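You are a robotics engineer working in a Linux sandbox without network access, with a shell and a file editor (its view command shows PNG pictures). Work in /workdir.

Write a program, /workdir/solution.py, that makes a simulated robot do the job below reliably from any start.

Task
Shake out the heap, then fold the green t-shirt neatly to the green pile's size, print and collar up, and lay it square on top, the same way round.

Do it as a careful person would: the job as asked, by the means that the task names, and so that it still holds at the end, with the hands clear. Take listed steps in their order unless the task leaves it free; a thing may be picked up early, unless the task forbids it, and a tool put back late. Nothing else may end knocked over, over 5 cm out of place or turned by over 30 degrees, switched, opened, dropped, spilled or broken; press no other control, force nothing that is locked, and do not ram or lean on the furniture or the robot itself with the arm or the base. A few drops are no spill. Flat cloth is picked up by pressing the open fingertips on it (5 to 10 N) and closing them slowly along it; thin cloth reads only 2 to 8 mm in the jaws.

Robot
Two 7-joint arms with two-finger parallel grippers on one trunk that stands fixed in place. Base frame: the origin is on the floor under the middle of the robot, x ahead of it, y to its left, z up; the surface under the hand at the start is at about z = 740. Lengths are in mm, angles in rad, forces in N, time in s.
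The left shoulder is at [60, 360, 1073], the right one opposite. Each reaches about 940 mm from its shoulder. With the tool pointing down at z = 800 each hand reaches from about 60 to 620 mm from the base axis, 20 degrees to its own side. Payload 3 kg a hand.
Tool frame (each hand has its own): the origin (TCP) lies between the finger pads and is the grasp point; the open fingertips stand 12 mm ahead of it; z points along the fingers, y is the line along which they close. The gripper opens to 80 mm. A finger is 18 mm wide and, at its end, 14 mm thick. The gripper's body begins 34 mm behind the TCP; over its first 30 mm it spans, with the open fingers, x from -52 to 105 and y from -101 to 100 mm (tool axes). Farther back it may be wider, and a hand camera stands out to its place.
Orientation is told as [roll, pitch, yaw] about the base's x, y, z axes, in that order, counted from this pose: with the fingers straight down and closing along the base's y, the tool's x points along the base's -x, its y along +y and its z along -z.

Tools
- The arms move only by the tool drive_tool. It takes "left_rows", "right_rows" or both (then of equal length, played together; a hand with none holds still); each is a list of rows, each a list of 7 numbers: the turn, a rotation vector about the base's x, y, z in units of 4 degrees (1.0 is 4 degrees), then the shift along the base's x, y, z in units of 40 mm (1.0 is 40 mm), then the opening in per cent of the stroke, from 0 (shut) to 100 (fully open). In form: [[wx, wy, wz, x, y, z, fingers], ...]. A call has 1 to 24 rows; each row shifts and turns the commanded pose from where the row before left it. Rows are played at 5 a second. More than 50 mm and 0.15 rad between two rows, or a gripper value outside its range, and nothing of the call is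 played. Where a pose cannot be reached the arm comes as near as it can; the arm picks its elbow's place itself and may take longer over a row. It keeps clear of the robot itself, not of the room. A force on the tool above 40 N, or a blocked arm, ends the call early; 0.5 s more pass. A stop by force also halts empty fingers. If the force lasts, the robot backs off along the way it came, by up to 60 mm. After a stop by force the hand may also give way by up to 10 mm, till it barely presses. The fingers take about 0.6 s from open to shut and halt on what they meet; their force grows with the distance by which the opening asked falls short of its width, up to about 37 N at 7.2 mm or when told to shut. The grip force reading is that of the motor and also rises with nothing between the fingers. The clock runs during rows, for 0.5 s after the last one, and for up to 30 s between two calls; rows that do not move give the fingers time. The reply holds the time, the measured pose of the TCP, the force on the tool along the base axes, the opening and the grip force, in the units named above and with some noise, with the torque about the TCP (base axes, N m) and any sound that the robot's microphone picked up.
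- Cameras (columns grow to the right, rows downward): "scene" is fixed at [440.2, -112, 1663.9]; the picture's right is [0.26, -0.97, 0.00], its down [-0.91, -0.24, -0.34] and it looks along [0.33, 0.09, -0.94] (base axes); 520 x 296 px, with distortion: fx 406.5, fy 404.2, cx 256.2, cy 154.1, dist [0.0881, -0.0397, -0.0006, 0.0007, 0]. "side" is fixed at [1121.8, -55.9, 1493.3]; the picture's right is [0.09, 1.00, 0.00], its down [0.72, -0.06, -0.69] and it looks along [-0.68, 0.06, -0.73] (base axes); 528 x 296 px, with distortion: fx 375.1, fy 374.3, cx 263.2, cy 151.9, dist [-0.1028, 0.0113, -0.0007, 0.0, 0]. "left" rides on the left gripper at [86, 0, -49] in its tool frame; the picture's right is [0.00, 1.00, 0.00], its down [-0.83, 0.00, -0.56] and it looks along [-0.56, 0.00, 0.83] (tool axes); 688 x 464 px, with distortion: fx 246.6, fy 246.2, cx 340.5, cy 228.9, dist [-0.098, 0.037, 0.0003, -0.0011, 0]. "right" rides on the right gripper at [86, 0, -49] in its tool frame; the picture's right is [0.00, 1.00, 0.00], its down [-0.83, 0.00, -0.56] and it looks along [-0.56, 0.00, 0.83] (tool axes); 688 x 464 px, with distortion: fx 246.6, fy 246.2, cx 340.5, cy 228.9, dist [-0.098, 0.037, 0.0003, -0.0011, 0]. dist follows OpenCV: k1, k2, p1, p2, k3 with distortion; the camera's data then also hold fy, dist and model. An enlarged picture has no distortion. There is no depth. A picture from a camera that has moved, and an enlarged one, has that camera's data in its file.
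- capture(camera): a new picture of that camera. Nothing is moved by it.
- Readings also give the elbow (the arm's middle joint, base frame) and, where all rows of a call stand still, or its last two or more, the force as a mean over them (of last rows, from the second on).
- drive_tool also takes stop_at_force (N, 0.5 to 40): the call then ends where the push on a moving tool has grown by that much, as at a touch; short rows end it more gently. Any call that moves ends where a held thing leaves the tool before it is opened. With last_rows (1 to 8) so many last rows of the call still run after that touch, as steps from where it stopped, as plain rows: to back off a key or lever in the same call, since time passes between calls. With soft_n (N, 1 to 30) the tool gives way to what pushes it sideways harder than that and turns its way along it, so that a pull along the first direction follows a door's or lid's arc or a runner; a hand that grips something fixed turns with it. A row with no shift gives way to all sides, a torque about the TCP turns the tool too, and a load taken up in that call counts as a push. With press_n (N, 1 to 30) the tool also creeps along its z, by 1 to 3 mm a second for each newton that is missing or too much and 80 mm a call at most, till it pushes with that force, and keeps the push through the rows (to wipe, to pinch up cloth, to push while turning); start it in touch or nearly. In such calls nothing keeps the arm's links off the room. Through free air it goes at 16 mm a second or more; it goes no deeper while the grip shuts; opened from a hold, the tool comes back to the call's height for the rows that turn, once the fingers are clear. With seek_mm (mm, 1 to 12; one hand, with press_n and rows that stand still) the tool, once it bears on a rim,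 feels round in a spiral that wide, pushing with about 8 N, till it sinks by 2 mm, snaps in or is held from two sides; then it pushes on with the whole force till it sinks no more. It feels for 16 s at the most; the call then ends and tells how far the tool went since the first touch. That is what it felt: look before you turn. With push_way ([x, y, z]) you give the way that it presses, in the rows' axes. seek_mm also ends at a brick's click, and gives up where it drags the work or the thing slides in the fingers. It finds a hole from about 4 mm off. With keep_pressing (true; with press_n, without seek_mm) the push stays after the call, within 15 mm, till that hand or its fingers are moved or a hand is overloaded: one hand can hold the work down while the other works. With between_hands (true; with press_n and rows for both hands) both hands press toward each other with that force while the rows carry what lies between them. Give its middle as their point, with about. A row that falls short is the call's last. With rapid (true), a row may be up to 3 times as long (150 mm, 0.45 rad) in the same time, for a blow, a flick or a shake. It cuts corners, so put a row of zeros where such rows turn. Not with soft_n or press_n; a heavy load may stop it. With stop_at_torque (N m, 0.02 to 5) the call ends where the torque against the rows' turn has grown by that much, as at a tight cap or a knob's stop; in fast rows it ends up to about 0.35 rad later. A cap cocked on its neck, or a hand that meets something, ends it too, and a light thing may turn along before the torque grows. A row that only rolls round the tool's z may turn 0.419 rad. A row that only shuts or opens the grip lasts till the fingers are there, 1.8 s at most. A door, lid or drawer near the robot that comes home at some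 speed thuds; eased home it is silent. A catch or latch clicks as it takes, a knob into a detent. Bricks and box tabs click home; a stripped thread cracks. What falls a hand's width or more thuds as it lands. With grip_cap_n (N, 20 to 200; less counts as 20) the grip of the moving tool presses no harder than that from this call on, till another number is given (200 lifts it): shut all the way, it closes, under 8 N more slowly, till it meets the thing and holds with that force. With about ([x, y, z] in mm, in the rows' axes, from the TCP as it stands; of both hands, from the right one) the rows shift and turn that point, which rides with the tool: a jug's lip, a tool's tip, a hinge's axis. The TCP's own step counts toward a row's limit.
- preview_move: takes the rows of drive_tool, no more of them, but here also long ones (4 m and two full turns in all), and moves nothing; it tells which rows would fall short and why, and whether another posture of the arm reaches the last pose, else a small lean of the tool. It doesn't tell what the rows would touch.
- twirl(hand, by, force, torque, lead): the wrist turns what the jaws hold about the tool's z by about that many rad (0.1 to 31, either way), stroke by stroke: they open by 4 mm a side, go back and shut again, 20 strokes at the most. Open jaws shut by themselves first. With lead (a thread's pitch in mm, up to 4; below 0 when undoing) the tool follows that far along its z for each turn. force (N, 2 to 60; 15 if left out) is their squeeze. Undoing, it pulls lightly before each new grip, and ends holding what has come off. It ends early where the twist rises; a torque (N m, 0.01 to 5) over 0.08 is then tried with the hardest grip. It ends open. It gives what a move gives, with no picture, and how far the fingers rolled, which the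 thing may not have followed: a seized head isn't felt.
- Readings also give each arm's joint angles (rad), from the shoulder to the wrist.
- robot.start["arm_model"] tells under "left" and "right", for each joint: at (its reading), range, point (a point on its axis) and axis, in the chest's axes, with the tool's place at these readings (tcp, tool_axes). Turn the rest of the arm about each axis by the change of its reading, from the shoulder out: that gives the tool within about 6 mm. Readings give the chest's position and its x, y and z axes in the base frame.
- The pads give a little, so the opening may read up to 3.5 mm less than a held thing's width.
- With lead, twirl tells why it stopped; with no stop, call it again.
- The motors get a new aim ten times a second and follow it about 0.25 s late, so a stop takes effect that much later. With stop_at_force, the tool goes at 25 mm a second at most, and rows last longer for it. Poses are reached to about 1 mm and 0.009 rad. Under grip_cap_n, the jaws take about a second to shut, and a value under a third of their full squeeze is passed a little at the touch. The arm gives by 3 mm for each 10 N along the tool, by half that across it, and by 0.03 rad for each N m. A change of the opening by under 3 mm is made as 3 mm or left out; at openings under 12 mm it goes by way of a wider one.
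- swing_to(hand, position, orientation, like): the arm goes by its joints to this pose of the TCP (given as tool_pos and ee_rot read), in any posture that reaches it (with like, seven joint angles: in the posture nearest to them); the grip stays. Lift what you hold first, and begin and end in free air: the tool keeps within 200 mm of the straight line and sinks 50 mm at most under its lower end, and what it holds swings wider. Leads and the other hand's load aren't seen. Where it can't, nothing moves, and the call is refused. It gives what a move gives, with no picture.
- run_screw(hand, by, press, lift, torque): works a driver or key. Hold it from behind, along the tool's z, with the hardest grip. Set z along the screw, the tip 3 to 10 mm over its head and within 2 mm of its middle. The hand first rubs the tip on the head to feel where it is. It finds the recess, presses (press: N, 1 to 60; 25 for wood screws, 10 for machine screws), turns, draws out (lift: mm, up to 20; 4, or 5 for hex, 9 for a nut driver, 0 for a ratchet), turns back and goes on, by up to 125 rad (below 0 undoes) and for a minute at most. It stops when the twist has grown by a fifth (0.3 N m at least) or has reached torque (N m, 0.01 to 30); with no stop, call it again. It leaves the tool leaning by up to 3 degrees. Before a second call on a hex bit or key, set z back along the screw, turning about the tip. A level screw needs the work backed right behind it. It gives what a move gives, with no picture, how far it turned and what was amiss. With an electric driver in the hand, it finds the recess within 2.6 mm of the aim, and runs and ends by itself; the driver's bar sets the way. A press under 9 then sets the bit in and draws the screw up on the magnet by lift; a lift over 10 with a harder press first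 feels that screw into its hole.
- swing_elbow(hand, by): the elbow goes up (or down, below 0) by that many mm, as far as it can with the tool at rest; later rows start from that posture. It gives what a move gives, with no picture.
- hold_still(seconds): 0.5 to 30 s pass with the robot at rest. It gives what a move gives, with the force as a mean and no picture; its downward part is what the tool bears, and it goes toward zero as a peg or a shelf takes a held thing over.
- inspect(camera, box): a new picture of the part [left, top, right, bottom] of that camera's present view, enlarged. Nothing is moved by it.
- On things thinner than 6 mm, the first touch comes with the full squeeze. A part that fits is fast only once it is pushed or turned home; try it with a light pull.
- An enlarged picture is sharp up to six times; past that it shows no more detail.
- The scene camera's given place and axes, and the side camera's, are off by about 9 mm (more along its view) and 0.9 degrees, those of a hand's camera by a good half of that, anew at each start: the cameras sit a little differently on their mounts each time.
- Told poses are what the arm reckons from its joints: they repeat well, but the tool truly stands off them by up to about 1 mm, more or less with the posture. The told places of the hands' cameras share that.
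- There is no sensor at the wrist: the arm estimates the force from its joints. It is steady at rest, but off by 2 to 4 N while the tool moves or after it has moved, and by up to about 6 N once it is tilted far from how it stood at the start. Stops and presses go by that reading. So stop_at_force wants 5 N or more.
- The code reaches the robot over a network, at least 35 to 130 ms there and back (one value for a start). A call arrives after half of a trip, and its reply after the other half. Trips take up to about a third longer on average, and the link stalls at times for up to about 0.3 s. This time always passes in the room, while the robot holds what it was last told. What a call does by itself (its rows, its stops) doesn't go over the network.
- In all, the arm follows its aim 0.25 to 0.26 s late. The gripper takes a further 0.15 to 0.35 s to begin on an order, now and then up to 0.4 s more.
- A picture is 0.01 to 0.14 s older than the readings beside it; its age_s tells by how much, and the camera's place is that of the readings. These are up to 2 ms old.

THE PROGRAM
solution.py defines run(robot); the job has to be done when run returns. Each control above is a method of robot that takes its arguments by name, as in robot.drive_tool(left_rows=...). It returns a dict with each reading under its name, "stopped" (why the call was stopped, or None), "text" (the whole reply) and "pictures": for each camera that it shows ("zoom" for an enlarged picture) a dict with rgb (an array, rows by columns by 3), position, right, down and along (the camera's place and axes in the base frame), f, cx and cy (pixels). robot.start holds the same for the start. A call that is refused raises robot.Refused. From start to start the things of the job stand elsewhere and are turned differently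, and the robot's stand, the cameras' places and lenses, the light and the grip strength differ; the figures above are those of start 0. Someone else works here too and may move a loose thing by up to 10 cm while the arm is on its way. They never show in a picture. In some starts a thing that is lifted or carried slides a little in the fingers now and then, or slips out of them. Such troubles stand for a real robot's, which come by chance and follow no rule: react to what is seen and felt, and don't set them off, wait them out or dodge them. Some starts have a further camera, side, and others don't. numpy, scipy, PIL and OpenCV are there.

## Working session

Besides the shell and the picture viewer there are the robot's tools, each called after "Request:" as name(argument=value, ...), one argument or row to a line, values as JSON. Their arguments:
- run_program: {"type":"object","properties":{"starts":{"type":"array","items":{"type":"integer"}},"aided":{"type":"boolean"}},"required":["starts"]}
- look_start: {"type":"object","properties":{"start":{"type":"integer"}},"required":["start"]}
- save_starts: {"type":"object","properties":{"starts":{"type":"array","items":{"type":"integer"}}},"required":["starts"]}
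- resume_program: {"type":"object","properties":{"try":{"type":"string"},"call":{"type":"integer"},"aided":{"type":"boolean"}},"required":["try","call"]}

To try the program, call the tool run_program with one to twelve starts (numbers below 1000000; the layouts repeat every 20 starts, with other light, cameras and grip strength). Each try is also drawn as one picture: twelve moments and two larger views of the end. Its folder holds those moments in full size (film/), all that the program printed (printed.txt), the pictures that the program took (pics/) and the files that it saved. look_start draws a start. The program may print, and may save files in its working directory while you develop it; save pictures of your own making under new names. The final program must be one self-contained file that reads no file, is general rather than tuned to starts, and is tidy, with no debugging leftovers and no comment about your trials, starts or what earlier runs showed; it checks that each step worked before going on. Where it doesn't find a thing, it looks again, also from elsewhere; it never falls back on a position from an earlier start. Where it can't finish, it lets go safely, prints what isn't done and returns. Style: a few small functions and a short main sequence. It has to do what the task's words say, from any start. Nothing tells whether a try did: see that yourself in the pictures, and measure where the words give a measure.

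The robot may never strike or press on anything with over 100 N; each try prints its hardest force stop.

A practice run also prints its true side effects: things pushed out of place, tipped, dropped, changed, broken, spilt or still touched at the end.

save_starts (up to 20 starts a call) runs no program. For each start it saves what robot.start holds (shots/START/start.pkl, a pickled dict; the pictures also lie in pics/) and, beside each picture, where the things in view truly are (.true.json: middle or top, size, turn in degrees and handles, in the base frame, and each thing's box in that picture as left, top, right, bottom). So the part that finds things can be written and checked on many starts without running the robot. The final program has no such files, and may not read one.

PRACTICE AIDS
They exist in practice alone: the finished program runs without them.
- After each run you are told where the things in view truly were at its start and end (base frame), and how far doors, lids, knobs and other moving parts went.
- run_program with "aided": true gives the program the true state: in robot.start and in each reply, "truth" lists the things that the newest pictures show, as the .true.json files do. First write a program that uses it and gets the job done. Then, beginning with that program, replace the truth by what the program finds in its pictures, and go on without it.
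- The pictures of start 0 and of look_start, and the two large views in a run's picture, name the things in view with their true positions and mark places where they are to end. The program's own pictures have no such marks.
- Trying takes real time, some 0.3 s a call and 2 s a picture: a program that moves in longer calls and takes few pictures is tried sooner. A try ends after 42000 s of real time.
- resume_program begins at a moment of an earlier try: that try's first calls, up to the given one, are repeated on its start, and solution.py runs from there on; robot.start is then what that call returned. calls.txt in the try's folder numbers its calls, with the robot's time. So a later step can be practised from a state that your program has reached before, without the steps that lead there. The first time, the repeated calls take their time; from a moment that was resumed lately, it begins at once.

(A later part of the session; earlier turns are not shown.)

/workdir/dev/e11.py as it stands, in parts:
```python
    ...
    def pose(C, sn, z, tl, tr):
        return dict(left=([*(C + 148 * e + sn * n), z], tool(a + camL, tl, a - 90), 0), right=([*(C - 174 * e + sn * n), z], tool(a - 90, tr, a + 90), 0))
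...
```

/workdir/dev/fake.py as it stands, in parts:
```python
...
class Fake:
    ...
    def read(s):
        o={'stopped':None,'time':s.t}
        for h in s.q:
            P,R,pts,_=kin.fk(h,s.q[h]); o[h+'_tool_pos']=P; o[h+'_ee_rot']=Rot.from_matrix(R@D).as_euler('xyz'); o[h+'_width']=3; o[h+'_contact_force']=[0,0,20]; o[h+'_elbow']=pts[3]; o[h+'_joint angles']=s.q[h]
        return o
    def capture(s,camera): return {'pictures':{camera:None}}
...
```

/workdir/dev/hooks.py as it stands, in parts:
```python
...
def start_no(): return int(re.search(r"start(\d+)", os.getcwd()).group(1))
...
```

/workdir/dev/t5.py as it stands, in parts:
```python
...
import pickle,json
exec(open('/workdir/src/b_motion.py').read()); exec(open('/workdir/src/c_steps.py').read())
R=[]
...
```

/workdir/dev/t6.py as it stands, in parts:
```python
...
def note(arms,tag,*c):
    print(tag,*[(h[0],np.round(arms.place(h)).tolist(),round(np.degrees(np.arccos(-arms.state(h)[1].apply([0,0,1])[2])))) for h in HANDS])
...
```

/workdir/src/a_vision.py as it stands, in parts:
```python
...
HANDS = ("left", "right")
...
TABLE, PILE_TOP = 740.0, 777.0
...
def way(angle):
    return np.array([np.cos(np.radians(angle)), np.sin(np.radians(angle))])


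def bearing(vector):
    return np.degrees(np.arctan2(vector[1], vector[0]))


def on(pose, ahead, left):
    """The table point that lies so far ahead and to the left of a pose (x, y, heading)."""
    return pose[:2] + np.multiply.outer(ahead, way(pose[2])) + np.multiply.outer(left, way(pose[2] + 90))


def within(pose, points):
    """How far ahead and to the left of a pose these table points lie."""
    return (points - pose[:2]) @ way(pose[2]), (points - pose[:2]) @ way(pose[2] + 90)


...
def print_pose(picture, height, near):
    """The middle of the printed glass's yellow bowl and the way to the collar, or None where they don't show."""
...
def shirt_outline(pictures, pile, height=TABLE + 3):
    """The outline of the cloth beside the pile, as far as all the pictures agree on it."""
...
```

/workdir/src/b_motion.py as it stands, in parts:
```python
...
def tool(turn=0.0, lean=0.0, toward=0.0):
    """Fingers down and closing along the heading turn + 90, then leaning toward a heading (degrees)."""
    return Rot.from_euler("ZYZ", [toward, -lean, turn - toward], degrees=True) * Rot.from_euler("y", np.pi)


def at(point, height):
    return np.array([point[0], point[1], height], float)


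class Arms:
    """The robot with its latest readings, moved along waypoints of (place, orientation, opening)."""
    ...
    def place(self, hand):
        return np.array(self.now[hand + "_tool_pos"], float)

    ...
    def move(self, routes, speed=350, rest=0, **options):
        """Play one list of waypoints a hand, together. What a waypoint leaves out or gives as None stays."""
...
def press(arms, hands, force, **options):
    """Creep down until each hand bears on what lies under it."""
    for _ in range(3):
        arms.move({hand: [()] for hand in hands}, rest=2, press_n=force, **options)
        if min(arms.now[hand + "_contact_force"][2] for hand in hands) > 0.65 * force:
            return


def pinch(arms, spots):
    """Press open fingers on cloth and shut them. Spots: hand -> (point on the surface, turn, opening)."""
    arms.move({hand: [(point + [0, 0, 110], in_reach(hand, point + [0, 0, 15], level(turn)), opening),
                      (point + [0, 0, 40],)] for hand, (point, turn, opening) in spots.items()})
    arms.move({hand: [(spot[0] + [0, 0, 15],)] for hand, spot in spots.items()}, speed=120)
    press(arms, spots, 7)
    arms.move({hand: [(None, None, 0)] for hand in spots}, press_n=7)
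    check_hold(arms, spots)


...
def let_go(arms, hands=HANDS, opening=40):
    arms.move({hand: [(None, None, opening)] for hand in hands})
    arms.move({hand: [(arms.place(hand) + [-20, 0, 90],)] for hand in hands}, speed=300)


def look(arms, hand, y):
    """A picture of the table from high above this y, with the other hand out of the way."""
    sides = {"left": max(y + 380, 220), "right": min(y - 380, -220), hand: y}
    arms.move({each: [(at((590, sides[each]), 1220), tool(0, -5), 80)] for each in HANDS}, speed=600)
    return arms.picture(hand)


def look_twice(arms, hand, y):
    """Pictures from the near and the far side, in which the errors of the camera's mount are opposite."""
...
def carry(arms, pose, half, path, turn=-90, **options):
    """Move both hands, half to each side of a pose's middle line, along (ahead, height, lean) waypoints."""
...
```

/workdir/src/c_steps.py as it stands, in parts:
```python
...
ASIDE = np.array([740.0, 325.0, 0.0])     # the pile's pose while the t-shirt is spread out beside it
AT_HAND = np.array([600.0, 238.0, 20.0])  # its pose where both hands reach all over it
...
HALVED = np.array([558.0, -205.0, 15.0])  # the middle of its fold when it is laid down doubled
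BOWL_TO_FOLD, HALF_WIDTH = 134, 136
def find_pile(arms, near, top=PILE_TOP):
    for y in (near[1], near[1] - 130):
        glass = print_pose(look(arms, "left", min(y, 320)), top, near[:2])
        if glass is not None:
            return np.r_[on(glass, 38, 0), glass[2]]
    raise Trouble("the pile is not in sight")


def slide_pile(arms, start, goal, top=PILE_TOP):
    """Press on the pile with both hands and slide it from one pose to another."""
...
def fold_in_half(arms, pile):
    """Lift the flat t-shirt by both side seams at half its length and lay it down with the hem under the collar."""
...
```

```bash
cd /workdir; cat src/c_steps.py; cat dev/hooks.py dev/q2.py dev/q3.py dev/mk.sh
```

```text
# ---------------------------------------------------------------- the job

ASIDE = np.array([740.0, 325.0, 0.0])     # the pile's pose while the t-shirt is spread out beside it
AT_HAND = np.array([600.0, 238.0, 20.0])  # its pose where both hands reach all over it
FLAT = np.array([0.0, -115.0, 0.0])       # the line along which the t-shirt is spread out
HALVED = np.array([558.0, -205.0, 15.0])  # the middle of its fold when it is laid down doubled
BOWL_TO_FOLD, HALF_WIDTH = 134, 136


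def find_pile(arms, near, top=PILE_TOP):
    for y in (near[1], near[1] - 130):
        glass = print_pose(look(arms, "left", min(y, 320)), top, near[:2])
        if glass is not None:
            return np.r_[on(glass, 38, 0), glass[2]]
    raise Trouble("the pile is not in sight")


def slide_pile(arms, start, goal, top=PILE_TOP):
    """Press on the pile with both hands and slide it from one pose to another."""
    def hands(poses, height):
        return {hand: [(at(on(pose, *spot), height), tool(pose[2] + turn, lean, pose[2] + 30), 30) for pose in poses]
                for hand, spot, turn, lean in (("left", (-10, 60), -60, 10), ("right", (-140, -105), 30, 18))}

    arms.move(hands([start], top + 110), speed=400)
    arms.move(hands([start], top + 20), speed=200)
    press(arms, HANDS, 6, push_way=[0, 0, -1])
    press(arms, HANDS, 15, push_way=[0, 0, -1])
    height = np.mean([arms.place(hand)[2] for hand in HANDS])
    note(arms, "pressed")  # DEV
    arms.move(hands(np.linspace(start, goal, 7)[1:], height), speed=100, press_n=15, push_way=[0, 0, -1])
    note(arms, "slid")  # DEV
    arms.rise(HANDS, 90)


def spread(arms, pile):
    """Lift the heap by a tip, take the corner that then hangs lowest too, and draw it out over the table."""
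    edge = shirt_outline(look_twice(arms, "right", -220) + [arms.picture("left")], pile, TABLE + 12)
    middle = edge.mean(0)
    tip, inward = best_tip(edge, np.linalg.norm(edge - middle, axis=1))
    note(arms, f"tip {np.round(tip)} {inward:.0f}", "side")  # DEV
    pinch(arms, {"right": (at(tip + 3 * way(inward), TABLE), inward % 180 - 90, 46)})
    arms.move({"right": [(at(middle, 1050),), (at((620, -80), 1620), tool(-20, 60, 25))],
               "left": [(), (at((620, 250), 960), tool(-80, 35, -60))]}, rest=1)
    check_hold(arms, ["right"])
    ends = [lowest_hanging(arms.picture("left"), arms.place("right"))]
    arms.rise(["right"], 0)
    ends.append(lowest_hanging(arms.picture("left"), arms.place("right")))
    length = 1620 - np.mean(ends)
    note(arms, f"hang {ends}", "side")  # DEV
    arms.move({"right": [(at((650, 40), TABLE + length), tool(-20, 55, 30)),
                         (at((650, -390), TABLE + length - 260), tool(-80, 35, 0))],
               "left": [(at((560, 280), 1050), tool(-60)), (at((560, 110), 1050), tool(-40))]}, speed=280)
    edge = shirt_outline([arms.picture("left")], pile, TABLE + 8)
    tip, inward = best_tip(edge, edge[:, 1])
    note(arms, f"tip {np.round(tip)} {inward:.0f}", "side")  # DEV
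    pinch(arms, {"left": (at(tip + 17 * way(inward), TABLE), inward % 180 - 180, 56)})
    arms.rise(["left"], 150)
    half = (length - 35) / 2
    line = np.array([0, 350 - half, 0])
    carry(arms, line, half, [(600, 1320, 25)], speed=300)
    note(arms, "diag", "side")  # DEV
    carry(arms, line, half, [(480, 1250, 10), (490, 1170, 10), (800, 900, 20), (925, 830, 32)], speed=250)
    let_go(arms)


def take_shoulders(arms, pile):
    """Pinch both shoulders of the t-shirt that lies on its front; returns half their distance."""
    picture = look(arms, "right", -200)
    note(arms, "spread", "side")  # DEV
    edge = shirt_outline([picture], pile)
    if print_pose(picture, TABLE, edge.mean(0)) is None:
        for first, second in collar_points(edge):
            left, right = edge.take([first - 140, second + 140], 0, mode="wrap")
            turn = bearing(right - left)
            print(np.round([left, right]), turn)  # DEV
            pinch(arms, {hand: (at(point + 8 * way(turn + 90), TABLE), turn, 40)
                         for hand, point in zip(HANDS, (left, right))})
            return np.linalg.norm(right - left) / 2
    raise Trouble("the shoulders do not lie open")


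def shake_out(arms, half):
    """Shake the t-shirt by its shoulders and draw it onto the table, print up and collar ahead."""
    arms.rise(HANDS, 200)
    carry(arms, FLAT, half, [(520, 1450, 25)])
    carry(arms, FLAT, half, [(520, 1380, 25), (520, 1470, 25)] * 2, speed=500)
    note(arms, "shaken", "side")  # DEV
    carry(arms, FLAT, half, [(390, 1400, 10), (390, 1150, 5), (720, 900, 15), (885, 805, 28)], speed=250)
    note(arms, "flat", "side")  # DEV
    let_go(arms)


def seam_spots(picture, pile):
    """Where the flat t-shirt's side seams cross the line at half its length."""
    glass, edge = print_pose(picture, TABLE + 3, on(FLAT, 750, 0)), shirt_outline([picture], pile)
    if glass is None:
        raise Trouble("the print does not show")
    ahead, left = within(glass, edge)
    line = left[abs(ahead + BOWL_TO_FOLD) < 20]
    return on(glass, -BOWL_TO_FOLD, np.array([line.max() - 10, line.min() + 10]))


def fold_in_half(arms, pile):
    """Lift the flat t-shirt by both side seams at half its length and lay it down with the hem under the collar."""
    left, right = np.mean([seam_spots(picture, pile) for picture in look_twice(arms, "right", FLAT[1])], 0)
    pinch(arms, {hand: (at(spot, TABLE), bearing(right - left), 40) for hand, spot in zip(HANDS, (left, right))})
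    note(arms, "seams")  # DEV
    half = np.linalg.norm(right - left) / 2 + 8
    arms.rise(HANDS, 390, speed=300)
    carry(arms, HALVED, half, [(380, 1135, 40)], speed=230, rest=2)
    note(arms, "doubled", "side")  # DEV
    carry(arms, HALVED, half, [(362, 1075, 40), (60, 772, 5), (0, 762, 0)], speed=180)
    note(arms, "laid", "side")  # DEV
    let_go(arms, opening=30)


def end_spots(picture, pile):
    """Where the line of the left side's fold leaves the doubled t-shirt at the shoulder and at the lower edge."""
    glass, edge = print_pose(picture, TABLE + 6, on(HALVED, 140, 0)), shirt_outline([picture], pile, TABLE + 5)
    if glass is None:
        raise Trouble("the print does not show")
    ahead, left = within(glass, edge)
    aside = left[np.argmax(np.where((left > 25) & (left < 125), ahead, 0))] + HALF_WIDTH - 70
    top, fold = ahead[abs(left - aside) < 5].max(), ahead[abs(left - HALF_WIDTH) < 5].min()
    print(np.round(glass), ahead.max(), aside, top, fold)  # DEV
    return on(glass, np.array([top - 18, fold + 8]), np.array([aside, HALF_WIDTH]))


def fold_onto(arms, pile):
    """Lift the doubled t-shirt along its left third and lay it on the pile, with both sides turned under."""
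    top, fold = np.mean([end_spots(picture, pile) for picture in look_twice(arms, "right", -150)], 0)
    note(arms, "halved", "side")  # DEV
    turn = bearing(top - fold) - 90
    pinch(arms, {"left": (at(top, TABLE), turn, 56), "right": (at(fold, TABLE), turn, 40)})
    note(arms, "ends")  # DEV
    half = np.linalg.norm(top - fold) / 2
    across = np.r_[on(pile, -182 + 8 + half, 0), pile[2] - 90]
    arms.move({hand: [(arms.place(hand) + [-40, 30, 250],)] for hand in HANDS}, speed=250)
    carry(arms, across, half, [(-76, 1310, 0)], turn=0, speed=250)
    note(arms, "over", "side")  # DEV
    carry(arms, across, half, [(-76, 1285, 0), (143, 1066, 0)], turn=0, speed=180)
    note(arms, "reverse", "side")  # DEV
    carry(arms, across, half, [(-138, 802, 0)], turn=0, speed=180)
    note(arms, "down", "side")  # DEV
    let_go(arms, opening=30)


# ---- dev hooks
import time, os, re
T0 = time.time()
def start_no(): return int(re.search(r"start(\d+)", os.getcwd()).group(1))
_move = Arms.move
def _checked(self, routes, speed=350, rest=0, **options):
    _move(self, routes, speed, rest, **options)
    for h, r in routes.items():
        ps = [w[0] for w in r if len(w) and w[0] is not None]
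        if ps and "press_n" not in options and np.linalg.norm(self.place(h) - ps[-1]) > 10:
            print("  MISS", h, np.round(self.place(h) - ps[-1]), np.round(ps[-1]))
Arms.move = _checked
def note(arms, tag, *cams):
    for c in cams:
        try: arms.now.update(arms.robot.capture(camera=c))
        except Exception as e: pass
    n = arms.now
    print(tag, "t=%.1f" % n["time"], "wall=%.0f" % (time.time() - T0), *[f"{h[0]}:{np.round(n[h+'_tool_pos']).astype(int)} w={n[h+'_width']}" for h in HANDS], "el", round(n["left_elbow"][1]), flush=True)
    if cams:
        for t in n.get("truth", []):
            if t["name"] == "green t-shirt":
                print("   T", *[np.array(c, int) for c in t["own_corners"]], "neck", np.array(t["neck"], int), "open", t["lies_open"], "top", t["top_z"])

def run(robot):
    arms = Arms(robot)
    try:
        home = find_pile(arms, ASIDE)
        slide_pile(arms, home, ASIDE)
        pile = find_pile(arms, ASIDE)
        for p in look_twice(arms, "left", 300): print(np.round(print_pose(p, PILE_TOP, pile[:2]), 1))
        spread(arms, pile)
        shake_out(arms, take_shoulders(arms, pile))
        for p in look_twice(arms, "right", -115): print(print_pose(p, TABLE + 3, np.array([740, -115])))
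        note(arms, "end", "left", "side", "scene")
    except Trouble as e:
        print("TROUBLE", e); note(arms, "end", "left", "right", "side")

def run(robot):
    arms = Arms(robot)
    try:
        pile = find_pile(arms, ASIDE)
        fold_in_half(arms, pile)
        look(arms, "right", -150)
        slide_pile(arms, pile, AT_HAND)
        pile = find_pile(arms, AT_HAND); print("pile", np.round(pile))
        fold_onto(arms, pile)
        look_twice(arms, "left", 240); note(arms, "folded", "side", "scene")
        slide_pile(arms, pile, np.array([781, 270, -19.]), top=795)
        look_twice(arms, "left", 270); note(arms, "end", "side", "scene")
    except Trouble as e:
        print("TROUBLE", e); note(arms, "end", "left", "right", "side")
#!/bin/bash
# build solution.py from dev parts
cd /workdir; cat "$@" > solution.py
```

```bash
cd /workdir; cat dev/s.py; cat dev/e8.py; ls runs/012_start2 runs/013_start2 runs/013_start2/pics | head -80; cat runs/013_start2/printed.txt | cut -c1-260 | tail -30
```

```text
import sys
from t4 import *
# s.py run:cam:idx[:z] ...  rectified with outline; z omitted = raw
ims=[]
for a in sys.argv[1:]:
    a=a.split(':'); p=last(a[0],a[1],int(a[2]))
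    if len(a)>3:
        z=float(a[3] or 743); im=np.uint8(sample(p,p['rgb'],np.dstack([GRID,np.full(GRID.shape[:2],z)])))[::-1,::-1].copy()
        for x in range(400,1150,100): r=409-int((x-330)/2); im[r,::6]=(255,0,0); cv2.putText(im,str(x),(0,r),0,0.35,(255,255,0),1)
        for y in range(-500,550,100): c=559-int((y+560)/2); im[::6,c]=(255,0,0); cv2.putText(im,str(y),(c,10),0,0.35,(255,255,0),1)
    else:
        im=np.zeros((410,560,3),np.uint8); r=cv2.resize(p['rgb'],(560,int(560*p['rgb'].shape[0]/p['rgb'].shape[1]))); im[:len(r)]=r
    cv2.putText(im,':'.join(a),(100,404),0,0.45,(255,0,0),1); ims.append(im)
sheet(ims,2 if len(ims) in (2,4) else min(3,len(ims)))

def pair(b, pts, half, **k):
    """pts: (x, y, z, turn, lean, toward)"""
    out = {"left": [], "right": []}
    for x, y, z, turn, lean, toward in pts:
        d = half * np.array([-np.sin(np.radians(turn)), np.cos(np.radians(turn)), 0])
        s = np.clip(-turn / 90, 0, 1)
        out["left"].append((np.array([x, y, z]) + d, tool(turn + 62, lean, toward)))
        out["right"].append((np.array([x, y, z]) - d, Rot.from_euler("x", -22 * s, degrees=True).inv().as_matrix() @ tool(turn, lean * (1 - s), toward)))
    b.go(**out, **k)

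def run(robot):
    b = Bot(robot)
    pinch2(b, right=([548, -25, TABLE + 2], tool(-90, 22, 90), 50), left=([787, -25, TABLE + 4], tool(-28, 12, -28), 40))
    if min(b.width(h) for h in HANDS) < 1: return
    pair(b, [(668, -25, 950, -90, 10, -28), (668, -25, 1180, -90, 10, -28)], 122, speed=200)
    b.snap("side", "scene"); b.say("hang"); b.truth(); joints(b)
    pair(b, [(700, -40, 1180, -45, 20, 0), (720, -60, 1180, 0, 30, 0)], 122, speed=300, hold=1)
    b.snap("side", "scene"); b.say("turned"); b.truth(); joints(b)
    pair(b, [(900, -100, 1130, 0, 60, 0), (700, -100, 920, 0, 25, 0), (530, -100, 762, 0, 0, 0)], 122, speed=250)
    b.go(left=(None, None, 30), right=(None, None, 30))
    look(b, "left", "right"); b.snap("side", "scene")
runs/012_start2:
calls.txt
film
film.png
pics
printed.txt
solution.py

runs/013_start2:
calls.txt
film
film.png
pics
printed.txt
solution.py

runs/013_start2/pics:
100_side.json
100_side.png
101_scene.json
101_scene.png
103_side.json
103_side.png
104_scene.json
104_scene.png
109_left.json
109_left.png
110_right.json
110_right.png
111_side.json
111_side.png
112_scene.json
112_scene.png
shut t=105.6 wall=108 l:[789 -26 756] w=3.4 F=[-1.2, -0.6, 6.7] r:[550 -24 756] w=4.4 F=[4.2, 1.5, 8.7] el 205
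  MISS left 131 [ 790.  -25. 1180.]
  MISS right 106 [ 546.  -25. 1180.]
hang t=108.0 wall=140 l:[ 788  -23 1049] w=2.9 F=[-1.1, -1.5, -0.6] r:[ 544  -26 1074] w=4.4 F=[3.6, -1.1, -2.6] el 211
   T [500  19 753] [674  47 742] [777 -30 741] [563 -42 840] neck [ 634 -130  753] open 0.22 top 1073.0
   q l [0.49, 1.1, -0.019, 0.438, 0.016, 1.429, -0.005] el [342.1, 211.1, 1142.9] r [0.243, 0.037, 0.29, 2.082, 0.435, 0.876, 1.84] el [141.9, -315.1, 1385.9]
turned t=111.2 wall=169 l:[ 720   61 1181] w=2.9 F=[0.8, -2.3, -1.7] r:[ 719 -181 1181] w=4.4 F=[1.2, 1.3, -1.0] el 269
   T [ 696 -211  838] [704  29 840] [729  60 858] [ 744 -135  964] neck [772 -92 867] open 0.15 top 1193.0
   q l [0.768, 0.276, -0.347, 1.607, -0.176, 0.81, 1.62] el [195.0, 268.9, 1355.9] r [0.122, 0.117, 0.173, 1.813, -0.246, 0.721, 0.442] el [174.8, -332.1, 1377.0]
look t=123.8 wall=273 l:[ 540  199 1230] w=80.1 F=[0.0, -0.4, -0.4] r:[ 540 -200 1228] w=79.6 F=[1.5, -1.6, -1.9] el 336
   T [ 826 -254  750] [827  10 742] [808  31 743] [ 731 -171  759] neck [ 843 -117  758] open 0.36 top 793.0
```

View /workdir/start0/pics/000_side.png

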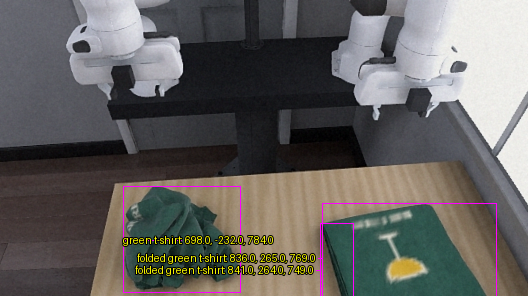

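```bash
cd /workdir/dev; ls ../runs/012_start2/pics ../runs/011_start2/pics | tr '\n' ' '; python3 s.py 013_start2:side:0 013_start2:side:1 013_start2:side:2 013_start2:scene:0 013_start2:scene:1 013_start2:right:0:750; cat t4.py | head -30
```

```text
../runs/011_start2/pics: 082_side.json 082_side.png 084_scene.json 084_scene.png 090_left.json 090_left.png 091_right.json 091_right.png 092_side.json 092_side.png 093_scene.json 093_scene.png  ../runs/012_start2/pics: 101_side.json 101_side.png 102_scene.json 102_scene.png 104_side.json 104_side.png 105_scene.json 105_scene.png 110_left.json 110_left.png 111_right.json 111_right.png 112_side.json 112_side.png 113_scene.json 113_scene.png import sys; sys.path[:0]=['/workdir/src','/workdir/dev']
exec(open('/workdir/src/a_vision.py').read())
from geo import load
import glob
def paint(p,z,polys=(),pts=()):
    rgb=np.uint8(sample(p,p['rgb'],np.dstack([GRID,np.full(GRID.shape[:2],z)]))).copy()
    c,ink,y=from_above(p,z)
    rgb[c^ndimage.binary_erosion(c)]=(0,0,255); rgb[y^ndimage.binary_erosion(y)]=(255,0,255)
    for pose,o in polys:
        q=(on(pose,*np.array(o,float).T)-ORIGIN)/CELL
        cv2.polylines(rgb,[np.int32(np.rint(q[:,::-1]))],False,(255,0,0),1)
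    for q in pts: cv2.circle(rgb,tuple(np.int32((np.array(q[:2])-ORIGIN)/CELL)[::-1].tolist()),3,(255,255,0),1)
    return rgb[::-1,::-1]
def sheet(ims,n=3):
    while len(ims)%n: ims.append(np.zeros_like(ims[0]))
    cv2.imwrite('/workdir/dev/v.png',np.vstack([np.hstack(ims[i:i+n]) for i in range(0,len(ims),n)])[...,::-1])
def last(run,cam,k=-1):
    return load(sorted(glob.glob(f'/workdir/runs/{run}/pics/*_{cam}.png'))[k])
if __name__=='__main__':
    ims=[]
    for r in ('018_start2','018_start11'):
        p=last(r,'right'); c,ink,y=from_above(p,TABLE+3)
        for O in (SHOULDERS,[(-40,-150)]+SHOULDERS[1:-1]+[(-40,150)]):
            pose,q=match(c,O,range(180,280,4)); print(r,np.round(pose),q); ims.append(paint(p,TABLE+3,[(pose,O)]))
    sheet(ims,2)
```

View /workdir/dev/v.png

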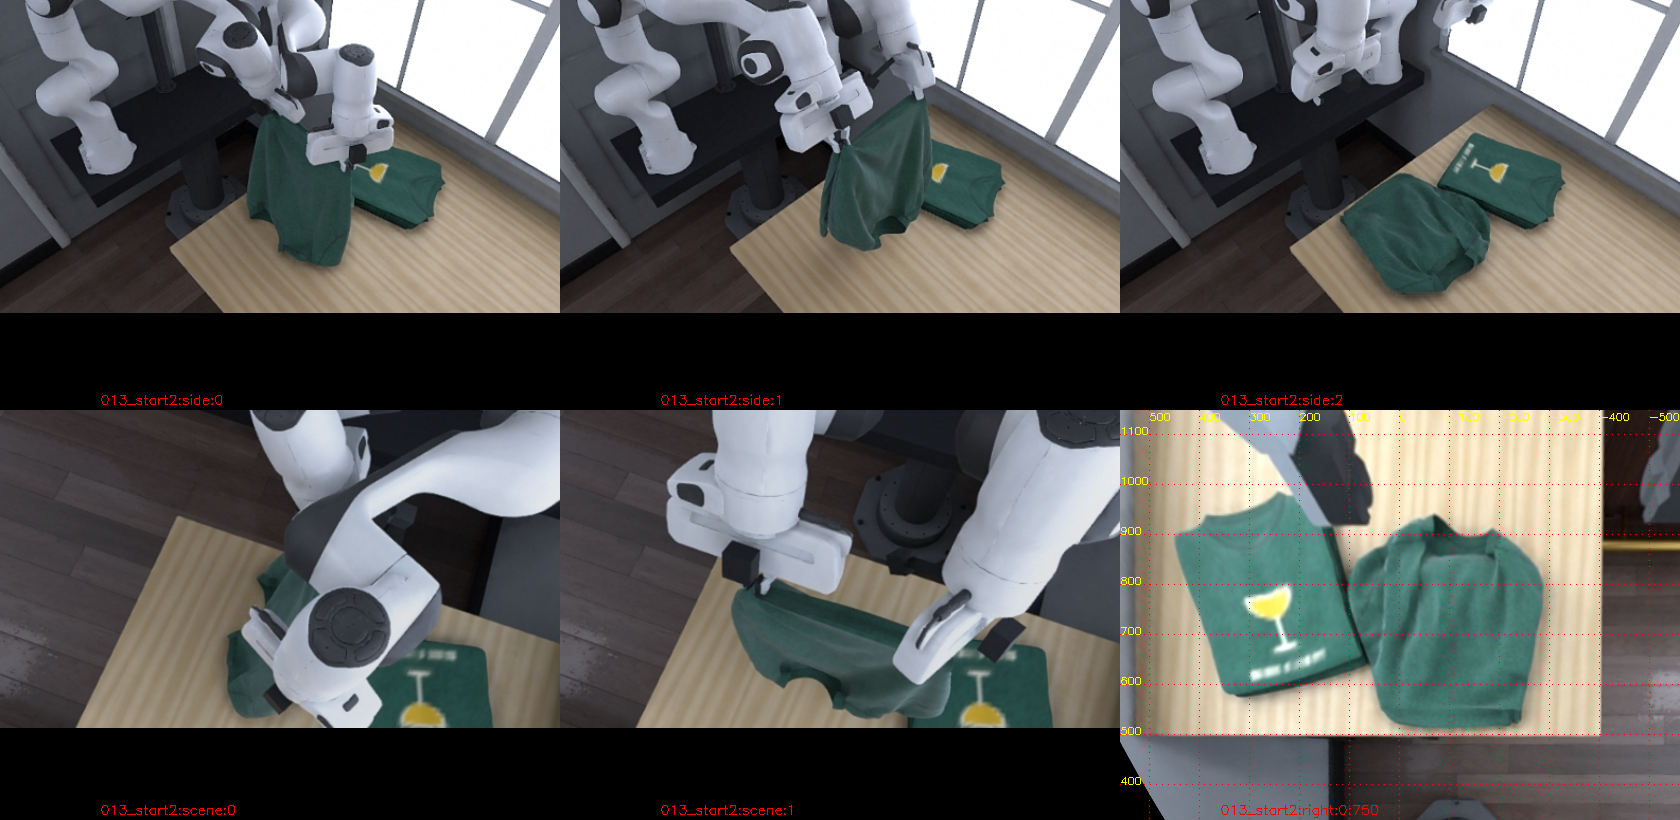

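```bash
cd /workdir/dev; ls ../runs/026_start11/pics | grep png | tr '\n' ' '; cat ../runs/026_start11/printed.txt | cut -c1-200; cat ../runs/026_start11/calls.txt | cut -c1-100 | tail -45; python3 s.py 026_start11:right:0:743 026_start11:right:3:745 026_start11:right:4:745 026_start11:side:2 026_start11:side:3 026_start11:side:4 026_start11:side:5 026_start11:left:-1
```

```text
073_left.png 075_right.png 078_right.png 088_side.png 091_side.png 095_right.png 106_left.png 108_right.png 111_right.png 113_side.png 122_side.png 124_side.png 127_left.png 128_right.png 129_side.png seams t=101.4 wall=128 l:[618 110 755] w=3.2 r:[ 622 -327  755] w=3.0 el 194
doubled t=106.3 wall=193 l:[ 867  112 1136] w=3.0 r:[ 983 -326 1134] w=2.8 el 217
   T [840 101 808] [ 946 -345  829] [1002 -352  906] [856 127 889] neck [ 923 -124  789] open 0.13 top 1136.0
laid t=110.4 wall=252 l:[499  14 763] w=3.2 r:[ 617 -424  762] w=2.8 el 174
   T [792  88 756] [ 871 -362  742] [ 839 -411  737] [717  93 741] neck [ 886 -131  742] open 0.49 top 767.0
pressed t=122.3 wall=291 l:[737 381 792] w=30.2 r:[603 219 790] w=29.8 el 299
slid t=124.9 wall=315 l:[574 293 792] w=28.6 r:[507  94 789] w=29.8 el 236
pile [603. 238.  19.]
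[ 692. -166.   14.] 213.0891715054952 126.27469969898925 181.42250870979677 -142.01555286289297
[ 687. -169.   15.] 212.0371317286242 119.5874918971349 182.28098554551477 -140.2074153078898
halved t=134.3 wall=333 l:[ 591  230 1220] w=79.6 r:[ 590 -150 1220] w=79.8 el 335
   T [792  88 756] [ 871 -362  742] [ 839 -410  737] [712  89 746] neck [ 886 -131  742] open 0.49 top 774.0
ends t=145.5 wall=451 l:[816  -8 759] w=4.0 r:[530 -68 757] w=4.2 el 200
over t=151.1 wall=503 l:[ 694  350 1312] w=3.6 r:[ 414  252 1309] w=4.0 el 364
   T [ 373  337 1003] [482 324 833] [612 323 833] [ 579  365 1139] neck [ 727  307 1195] open 0.12 top 1323.0
reverse t=154.0 wall=527 l:[ 766  143 1065] w=3.6 r:[ 485   46 1067] w=4.0 el 291
   T [427 121 779] [481 280 781] [620 266 784] [660 154 892] neck [796 107 946] open 0.2 top 1078.0
TROUBLE stopped in row 12 (left hand): the force on the tool passed its limit at 44 N (the readings are from after the stop); the commanded pose is now the measured one
end t=157.2 wall=580 l:[675 401 807] w=3.6 r:[397 305 810] w=4.0 el 380
   T [429 126 760] [480 281 781] [619 267 780] [628 262 794] neck [753 303 781] open 0.34 top 839.0
62 85.9 s capture
63 88.3 s drive_tool
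64 88.4 s capture
65 90.8 s drive_tool
66 93.7 s drive_tool
67 94.6 s drive_tool
68 95.8 s drive_tool
69 101.4 s drive_tool
70 103.5 s drive_tool
71 106.3 s drive_tool
72 106.4 s capture
73 110.4 s drive_tool
74 110.4 s capture
75 111.6 s drive_tool
76 113.3 s drive_tool
77 115.1 s drive_tool
78 115.2 s capture
79 117.4 s drive_tool
80 118.8 s drive_tool
81 120.0 s drive_tool
82 121.1 s drive_tool
83 122.3 s drive_tool
84 124.9 s drive_tool
85 126.0 s drive_tool
86 127.7 s drive_tool
87 127.7 s capture
88 128.6 s drive_tool
89 128.7 s capture
90 131.8 s drive_tool
91 131.9 s capture
92 134.3 s drive_tool
93 134.7 s capture
94 137.6 s drive_tool
95 138.8 s drive_tool
96 139.9 s drive_tool
97 145.5 s drive_tool
98 147.5 s drive_tool
99 151.1 s drive_tool
100 151.2 s capture
101 154.0 s drive_tool
102 154.1 s capture
103 157.2 s drive_tool
104 157.3 s capture
105 157.4 s capture
106 157.5 s capture
```

View /workdir/dev/v.png

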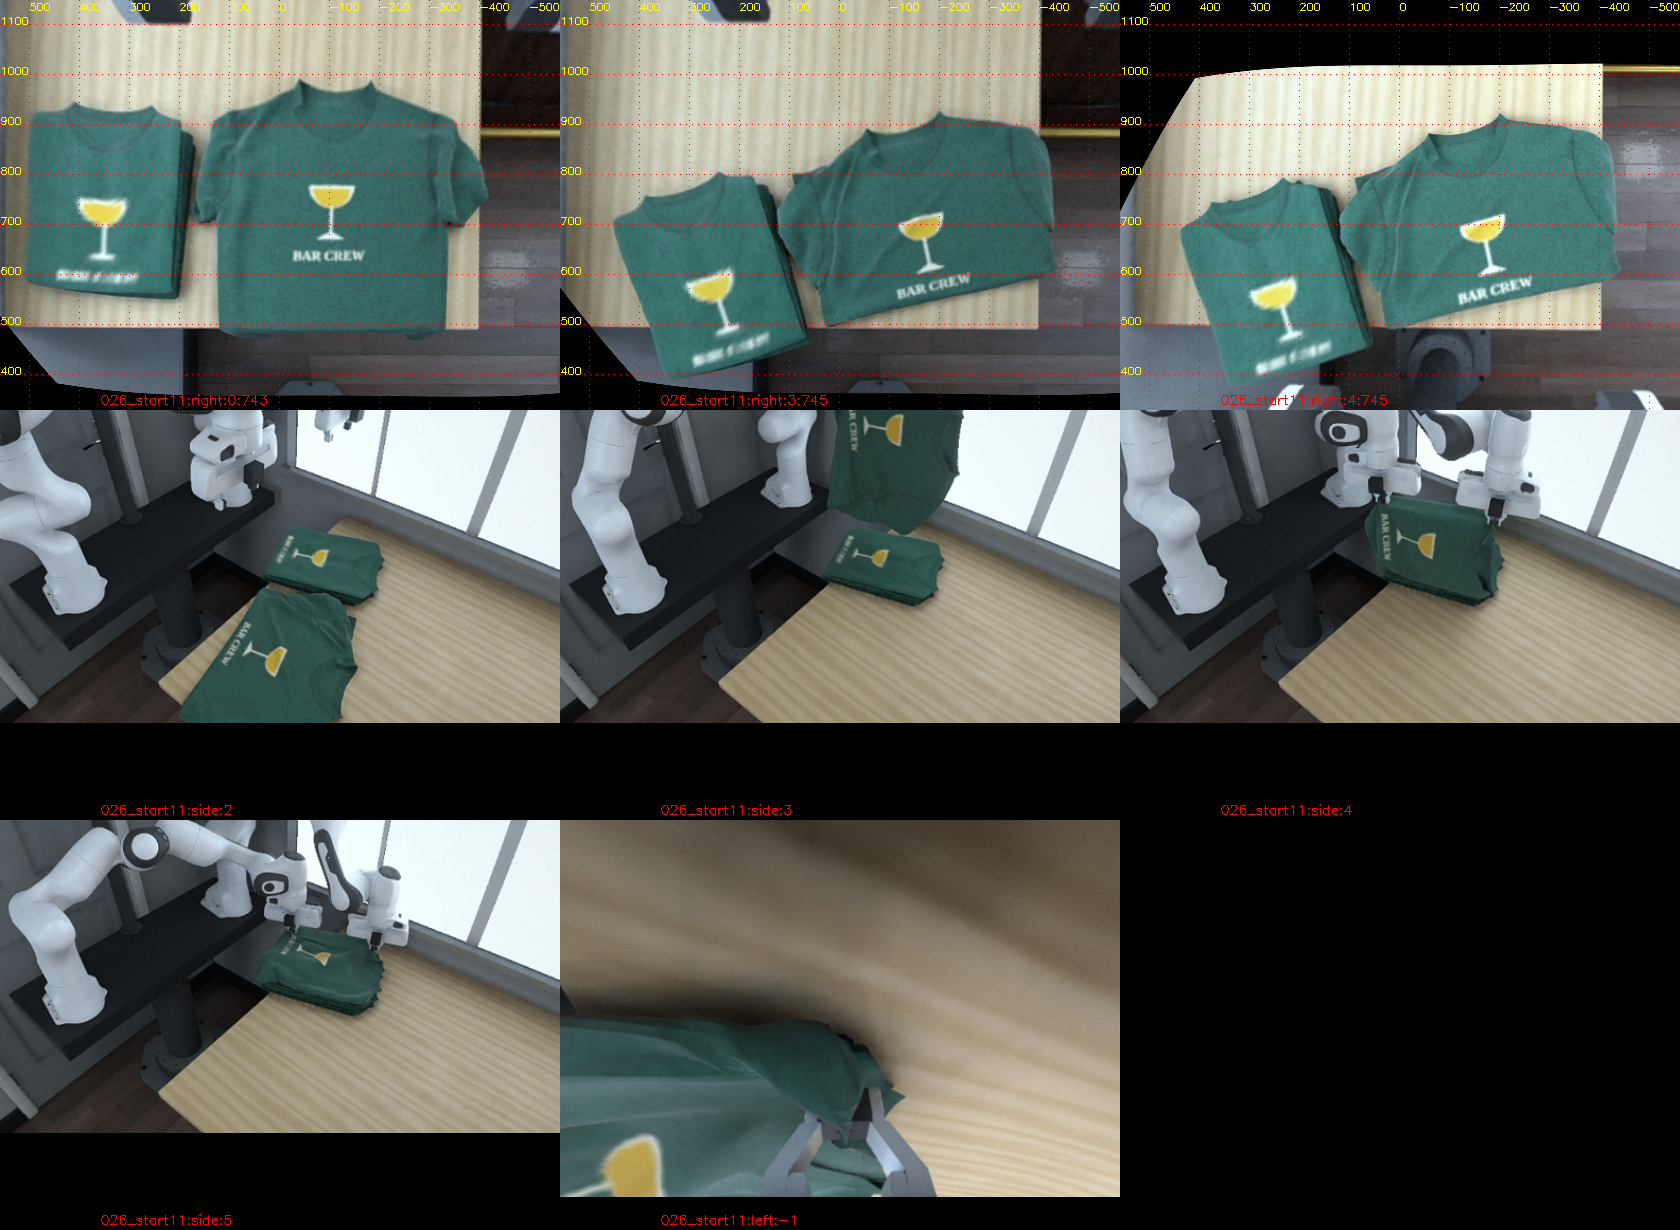

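```bash
cd /workdir; python3 - <<'E'
import re
p='src/b_motion.py'; s=open(p).read()
s=s.replace("def pinch(arms, spots):","def pinch(arms, spots, force=7):").replace("press(arms, spots, 7)","press(arms, spots, force)").replace("for hand in spots}, press_n=7)","for hand in spots}, press_n=force)")
open(p,'w').write(s)
E
cat > dev/q4.py <<'E'

BOWL_TO_FOLD = 142
def end_spots(picture, pile):
    glass, edge = print_pose(picture, TABLE + 6, on(HALVED, 140, 0)), shirt_outline([picture], pile, TABLE + 5)
    ahead, left = within(glass, edge)
    aside = left[np.argmax(np.where((left > 25) & (left < 125), ahead, 0))] + HALF_WIDTH - 70
    top, fold = ahead[abs(left - aside) < 5].max(), ahead[abs(left - HALF_WIDTH) < 5].min()
    print(np.round(glass), np.round([ahead.max(), aside, top, fold]))
    return on(glass, np.array([top - 62, fold + 14]), np.array([aside, HALF_WIDTH]))

def fold_onto(arms, pile):
    top, fold = np.mean([end_spots(picture, pile) for picture in look_twice(arms, "right", -150)], 0)
    note(arms, "halved", "side")
    turn = bearing(top - fold)
    pinch(arms, {"left": (at(top, TABLE + 3), turn, 56), "right": (at(fold, TABLE + 3), turn, 44)}, 10)
    note(arms, "ends")
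    half = np.linalg.norm(top - fold) / 2
    across = np.r_[on(pile, -182 + 14 + half, 0), pile[2] - 90]
    arms.move({hand: [(arms.place(hand) + [-40, 30, 250],)] for hand in HANDS}, speed=250)
    note(arms, "up", "side", "left", "right")
    carry(arms, across, half, [(-76, 1310, 0)], turn=90, speed=250)
    note(arms, "over", "side")
    carry(arms, across, half, [(-76, 1285, 0), (143, 1066, 0)], turn=90, speed=180)
    note(arms, "reverse", "side")
    carry(arms, across, half, [(-110, 830, -15), (-130, 820, -20)], turn=90, speed=180)
    note(arms, "down", "side")
    let_go(arms, opening=30)

def run(robot):
    arms = Arms(robot)
    try:
        pile = find_pile(arms, ASIDE)
        fold_in_half(arms, pile)
        look(arms, "right", -150)
        slide_pile(arms, pile, AT_HAND)
        pile = find_pile(arms, AT_HAND); print("pile", np.round(pile))
        fold_onto(arms, pile)
        look_twice(arms, "left", 240); note(arms, "folded", "side", "scene")
        slide_pile(arms, pile, np.array([781, 270, -19.]), top=795)
        look_twice(arms, "left", 270); note(arms, "end", "side", "scene")
    except Trouble as e:
        print("TROUBLE", e, arms.now["left_contact_force"], arms.now["right_contact_force"]); note(arms, "end", "left", "right", "side")
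E
bash dev/mk.sh src/a_vision.py src/b_motion.py src/c_steps.py dev/hooks.py dev/q4.py; cat dev/fake.py | head -60; cat dev/t6.py
```

```text
# kinematic dry run: a stand-in robot that follows rows with the arm model
import sys; sys.path[:0]=['/workdir/dev','/workdir']
import kin, numpy as np
from scipy.spatial.transform import Rotation as Rot
D=np.diag([-1.,1,-1])
class Fake:
    def __init__(s):
        s.q={h:np.array(kin.M[h]['at']) for h in('left','right')}; s.t=0
        s.c={h:list(kin.fk(h,s.q[h])[:2]) for h in s.q}; s.start=s.read()
    def read(s):
        o={'stopped':None,'time':s.t}
        for h in s.q:
            P,R,pts,_=kin.fk(h,s.q[h]); o[h+'_tool_pos']=P; o[h+'_ee_rot']=Rot.from_matrix(R@D).as_euler('xyz'); o[h+'_width']=3; o[h+'_contact_force']=[0,0,20]; o[h+'_elbow']=pts[3]; o[h+'_joint angles']=s.q[h]
        return o
    def capture(s,camera): return {'pictures':{camera:None}}
    def drive_tool(s,**k):
        for h in s.q:
            if h+'_rows' not in k: continue
            P,R=kin.fk(h,s.q[h])[:2]; worst=(0,0,0); ym=0
            for r in k[h+'_rows']:
                P=P+np.array(r[3:6])*40; R=Rot.from_rotvec(np.array(r[:3])*4,degrees=True).as_matrix()@R
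                s.q[h],e,a,pts=kin.ik(h,P,R,s.q[h],25); worst=max(worst,(round(e),round(a),tuple(np.round(P)))) if e>3 or a>3 else worst
            if worst[0] or worst[1]: print('   short',h,worst,np.round(s.q[h],2))
            n=len(k[h+'_rows'])
        s.t+=n/5+.5
        return s.read()
from fake import *
import solution as S
from solution import *
from t4 import last
print(end_spots(last('024_start11','right',-2),ASIDE), seam_spots(last('024_start11','right',0),ASIDE))
a=Arms(Fake())
S.seam_spots=lambda *k: np.array([[610,100],[610,-334.]])
S.end_spots=lambda *k: on(HALVED,np.array([308,8.]),136)
def note(arms,tag,*c):
    print(tag,*[(h[0],np.round(arms.place(h)).tolist(),round(np.degrees(np.arccos(-arms.state(h)[1].apply([0,0,1])[2])))) for h in HANDS])
S.note=note
fold_in_half(a,ASIDE); fold_onto(a,AT_HAND)
```

Request:
resume_program(
  try="023_start11",
  call=58,
  aided=true,
)

```text
start 11: the program ran to its end; ended at 157 s after 48 calls; force stops 0; side effects: staff pile was pushed out of place; staff tee is still touched; picture: runs/027_start11/film.png
truly, at the start (base frame, mm): green t-shirt middle [682.0, -187.0, 784.0], its own corners (two of the hem, then the upper outer ends) [[588.0, -195.0, 743.0], [692.0, -169.0, 742.0], [601.0, -313.0, 752.0], [613.0, -128.0, 741.0]], the middle of its top edge [791.0, -219.0, 744.0], 12% lying open; folded green t-shirt middle [781.0, 270.0, 769.0], turned -109.0 degrees; folded green t-shirt middle [780.0, 271.0, 749.0], turned -112.0 degrees
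truly, at the end (base frame, mm): green t-shirt middle [604.0, 155.0, 997.0], its own corners (two of the hem, then the upper outer ends) [[703.0, 205.0, 1048.0], [726.0, 191.0, 813.0], [697.0, 78.0, 741.0], [639.0, 201.0, 966.0]], the middle of its top edge [771.0, 208.0, 1051.0], 12% lying open; folded green t-shirt middle [598.0, 238.0, 769.0], turned -72.0 degrees; folded green t-shirt middle [602.0, 230.0, 749.0], turned -74.0 degrees
seams t=101.1 wall=114 l:[610 110 755] w=3.4 r:[ 615 -326  755] w=3.2 el 193
doubled t=106.4 wall=188 l:[ 866  112 1135] w=3.2 r:[ 983 -325 1135] w=3.0 el 217
   T [832 111 821] [ 949 -336  827] [1004 -349  889] [858 118 876] neck [ 924 -124  775] open 0.13 top 1135.0
laid t=110.6 wall=247 l:[499  12 763] w=3.6 r:[ 617 -425  763] w=3.0 el 173
   T [757  87 758] [ 863 -353  742] [ 851 -404  742] [729  98 745] neck [ 895 -132  742] open 0.5 top 771.0
pressed t=123.1 wall=297 l:[735 380 792] w=30.4 r:[602 219 790] w=30.0 el 299
slid t=125.7 wall=326 l:[574 293 792] w=28.8 r:[506  95 789] w=29.8 el 237
pile [603. 238.  19.]
[ 700. -161.   15.] [ 210.  107.  184. -149.]
[ 696. -164.   16.] [ 209.  105.  184. -149.]
halved t=137.2 wall=348 l:[ 591  229 1220] w=79.6 r:[ 590 -149 1219] w=80.0 el 338
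   T [757  87 758] [ 863 -353  742] [ 851 -404  742] [724  95 749] neck [ 895 -132  742] open 0.5 top 775.0
  MISS left [-9. 12. 72.] [787. -28. 783.]
  MISS right [-1.  0. 36.] [532. -68. 783.]
ends t=152.5 wall=518 l:[789 -28 758] w=6.8 r:[533 -67 757] w=6.8 el 251
up t=154.4 wall=561 l:[ 748    2 1003] w=6.0 r:[ 492  -38 1001] w=6.8 el 331
   T [752  24 879] [ 805 -135  742] [ 791 -268  747] [689  -4 795] neck [830   0 888] open 0.26 top 1018.0
TROUBLE stopped in row 8 (left hand): the arm was blocked (forearm on something outside); the commanded pose is now the measured one [-0.1, 0.5, -0.7] [1.8, -0.9, -0.3]
end t=156.7 wall=601 l:[ 701  187 1171] w=6.0 r:[ 451  125 1174] w=6.6 el 433
   T [ 703  207 1048] [726 193 813] [697  78 741] [639 201 966] neck [ 772  206 1051] open 0.12 top 1186.0
```

```bash
cd /workdir/dev; ls ../runs/027_start11/pics | grep png | tr '\n' ' '; tail -14 ../runs/027_start11/calls.txt | tr '\n' ';'; python3 s.py 027_start11:right:3:745 027_start11:side:-2 027_start11:left:-2 027_start11:side:-1 027_start11:left:-1 027_start11:right:-1
```

```text
073_left.png 075_right.png 078_right.png 088_side.png 091_side.png 096_right.png 107_left.png 109_right.png 112_right.png 114_side.png 123_side.png 124_left.png 125_right.png 127_left.png 128_right.png 129_side.png 93 137.5 s capture;94 142.4 s drive_tool;95 144.6 s drive_tool;96 145.7 s drive_tool;97 146.9 s drive_tool;98 152.5 s drive_tool;99 154.4 s drive_tool;100 154.5 s capture;101 154.6 s capture;102 154.6 s capture;103 156.7 s drive_tool;104 156.8 s capture;105 156.9 s capture;106 156.9 s capture;
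```

View /workdir/dev/v.png

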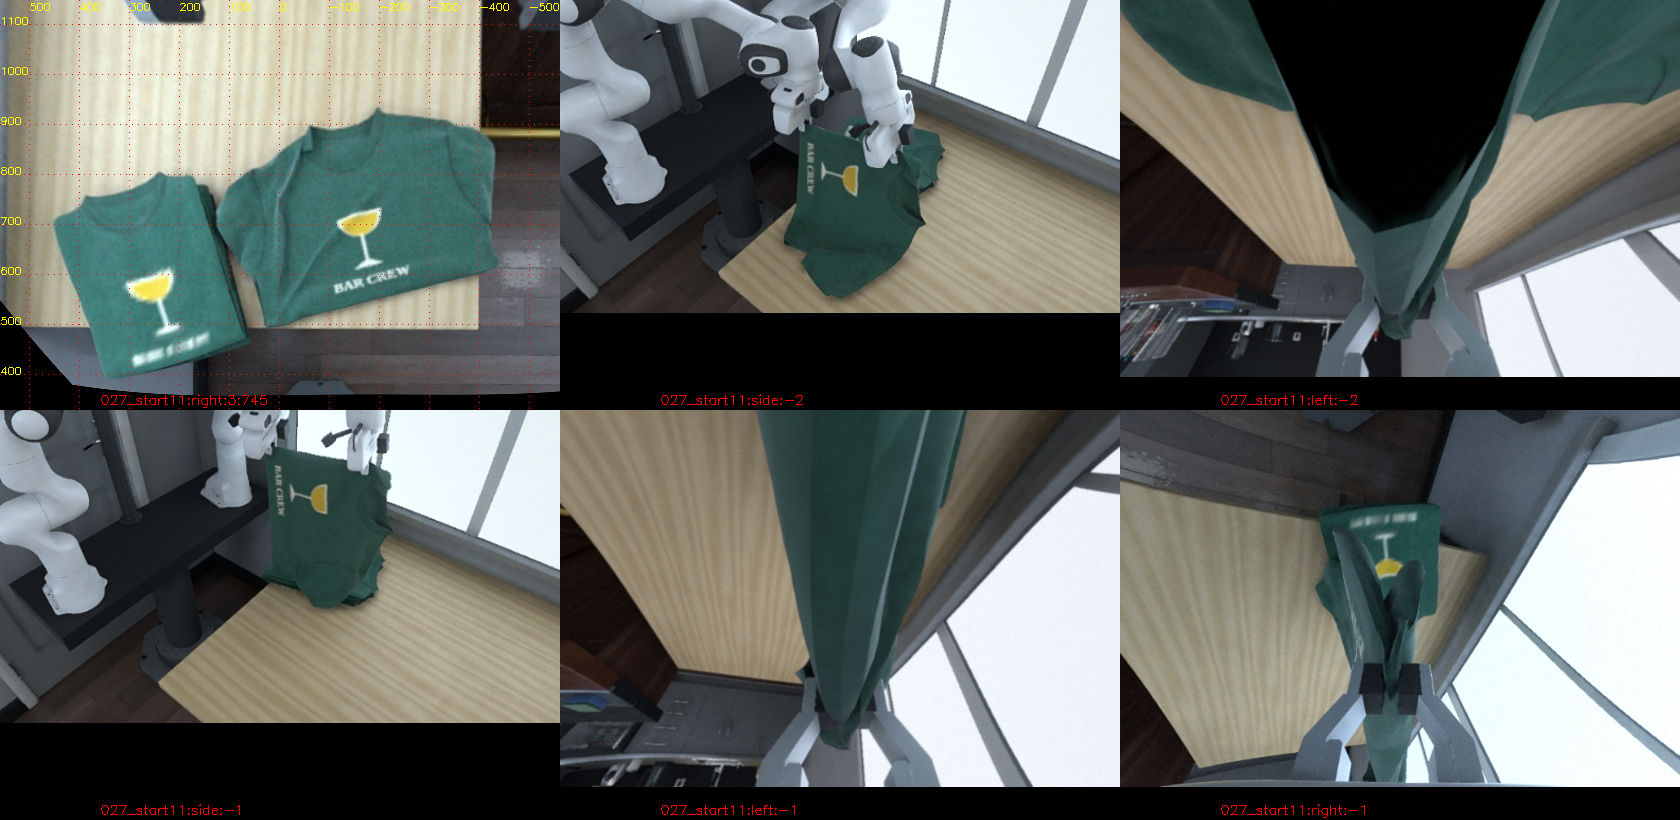

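```bash
cd /workdir; cat > dev/q5.py <<'E'

def say(arms, tag):
    n = arms.now
    print(f"{tag} t={n['time']:.1f}", *[f"{h[0]}{np.round(n[h+'_tool_pos']).astype(int)} el{np.round(n[h+'_elbow']).astype(int)} q{np.round(n[h+'_joint angles'],1)}" for h in HANDS])

def run(robot):
    arms = Arms(robot)
    k = start_no()
    tl, tr, lean = [(0, 0, 20), (-180, 0, 20), (-180, 180, 20), (-180, 0, 5)][k % 4]
    def go(pose, ahead, height, lean, side=0, speed=300):
        arms.move({h: [(at(on(pose, a, ahead), height), Rot.from_rotvec(np.r_[way(pose[2]), 0] * side, degrees=True) * tool(pose[2] + t, lean, pose[2]), 40)] for h, a, t in (("left", 88, tl), ("right", -168, tr))}, speed=speed)
    try:
        look(arms, "right", -150); say(arms, "look")
        arms.move({"left": [(at((650, 150), 1100), tool(tl / 2))], "right": [(at((520, -150), 1100), tool(tr / 2))]})
        src = np.array([730., -174, 15])
        go(src, 136, 900, lean); say(arms, "pinch")
        go(src, 136, 1050, lean); say(arms, "up")
        go(AT_HAND, 76, 1310, lean); say(arms, "over")
        go(AT_HAND, -143, 1066, lean); say(arms, "rev")
        go(AT_HAND, 138, 850, lean, 15); say(arms, "down")
    except Trouble as e:
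        print("TROUBLE", e, arms.now["left_contact_force"]); say(arms, "end")
    robot.capture(camera="scene")
E
bash dev/mk.sh src/a_vision.py src/b_motion.py src/c_steps.py dev/hooks.py dev/q5.py
```

```text
(no output)
```

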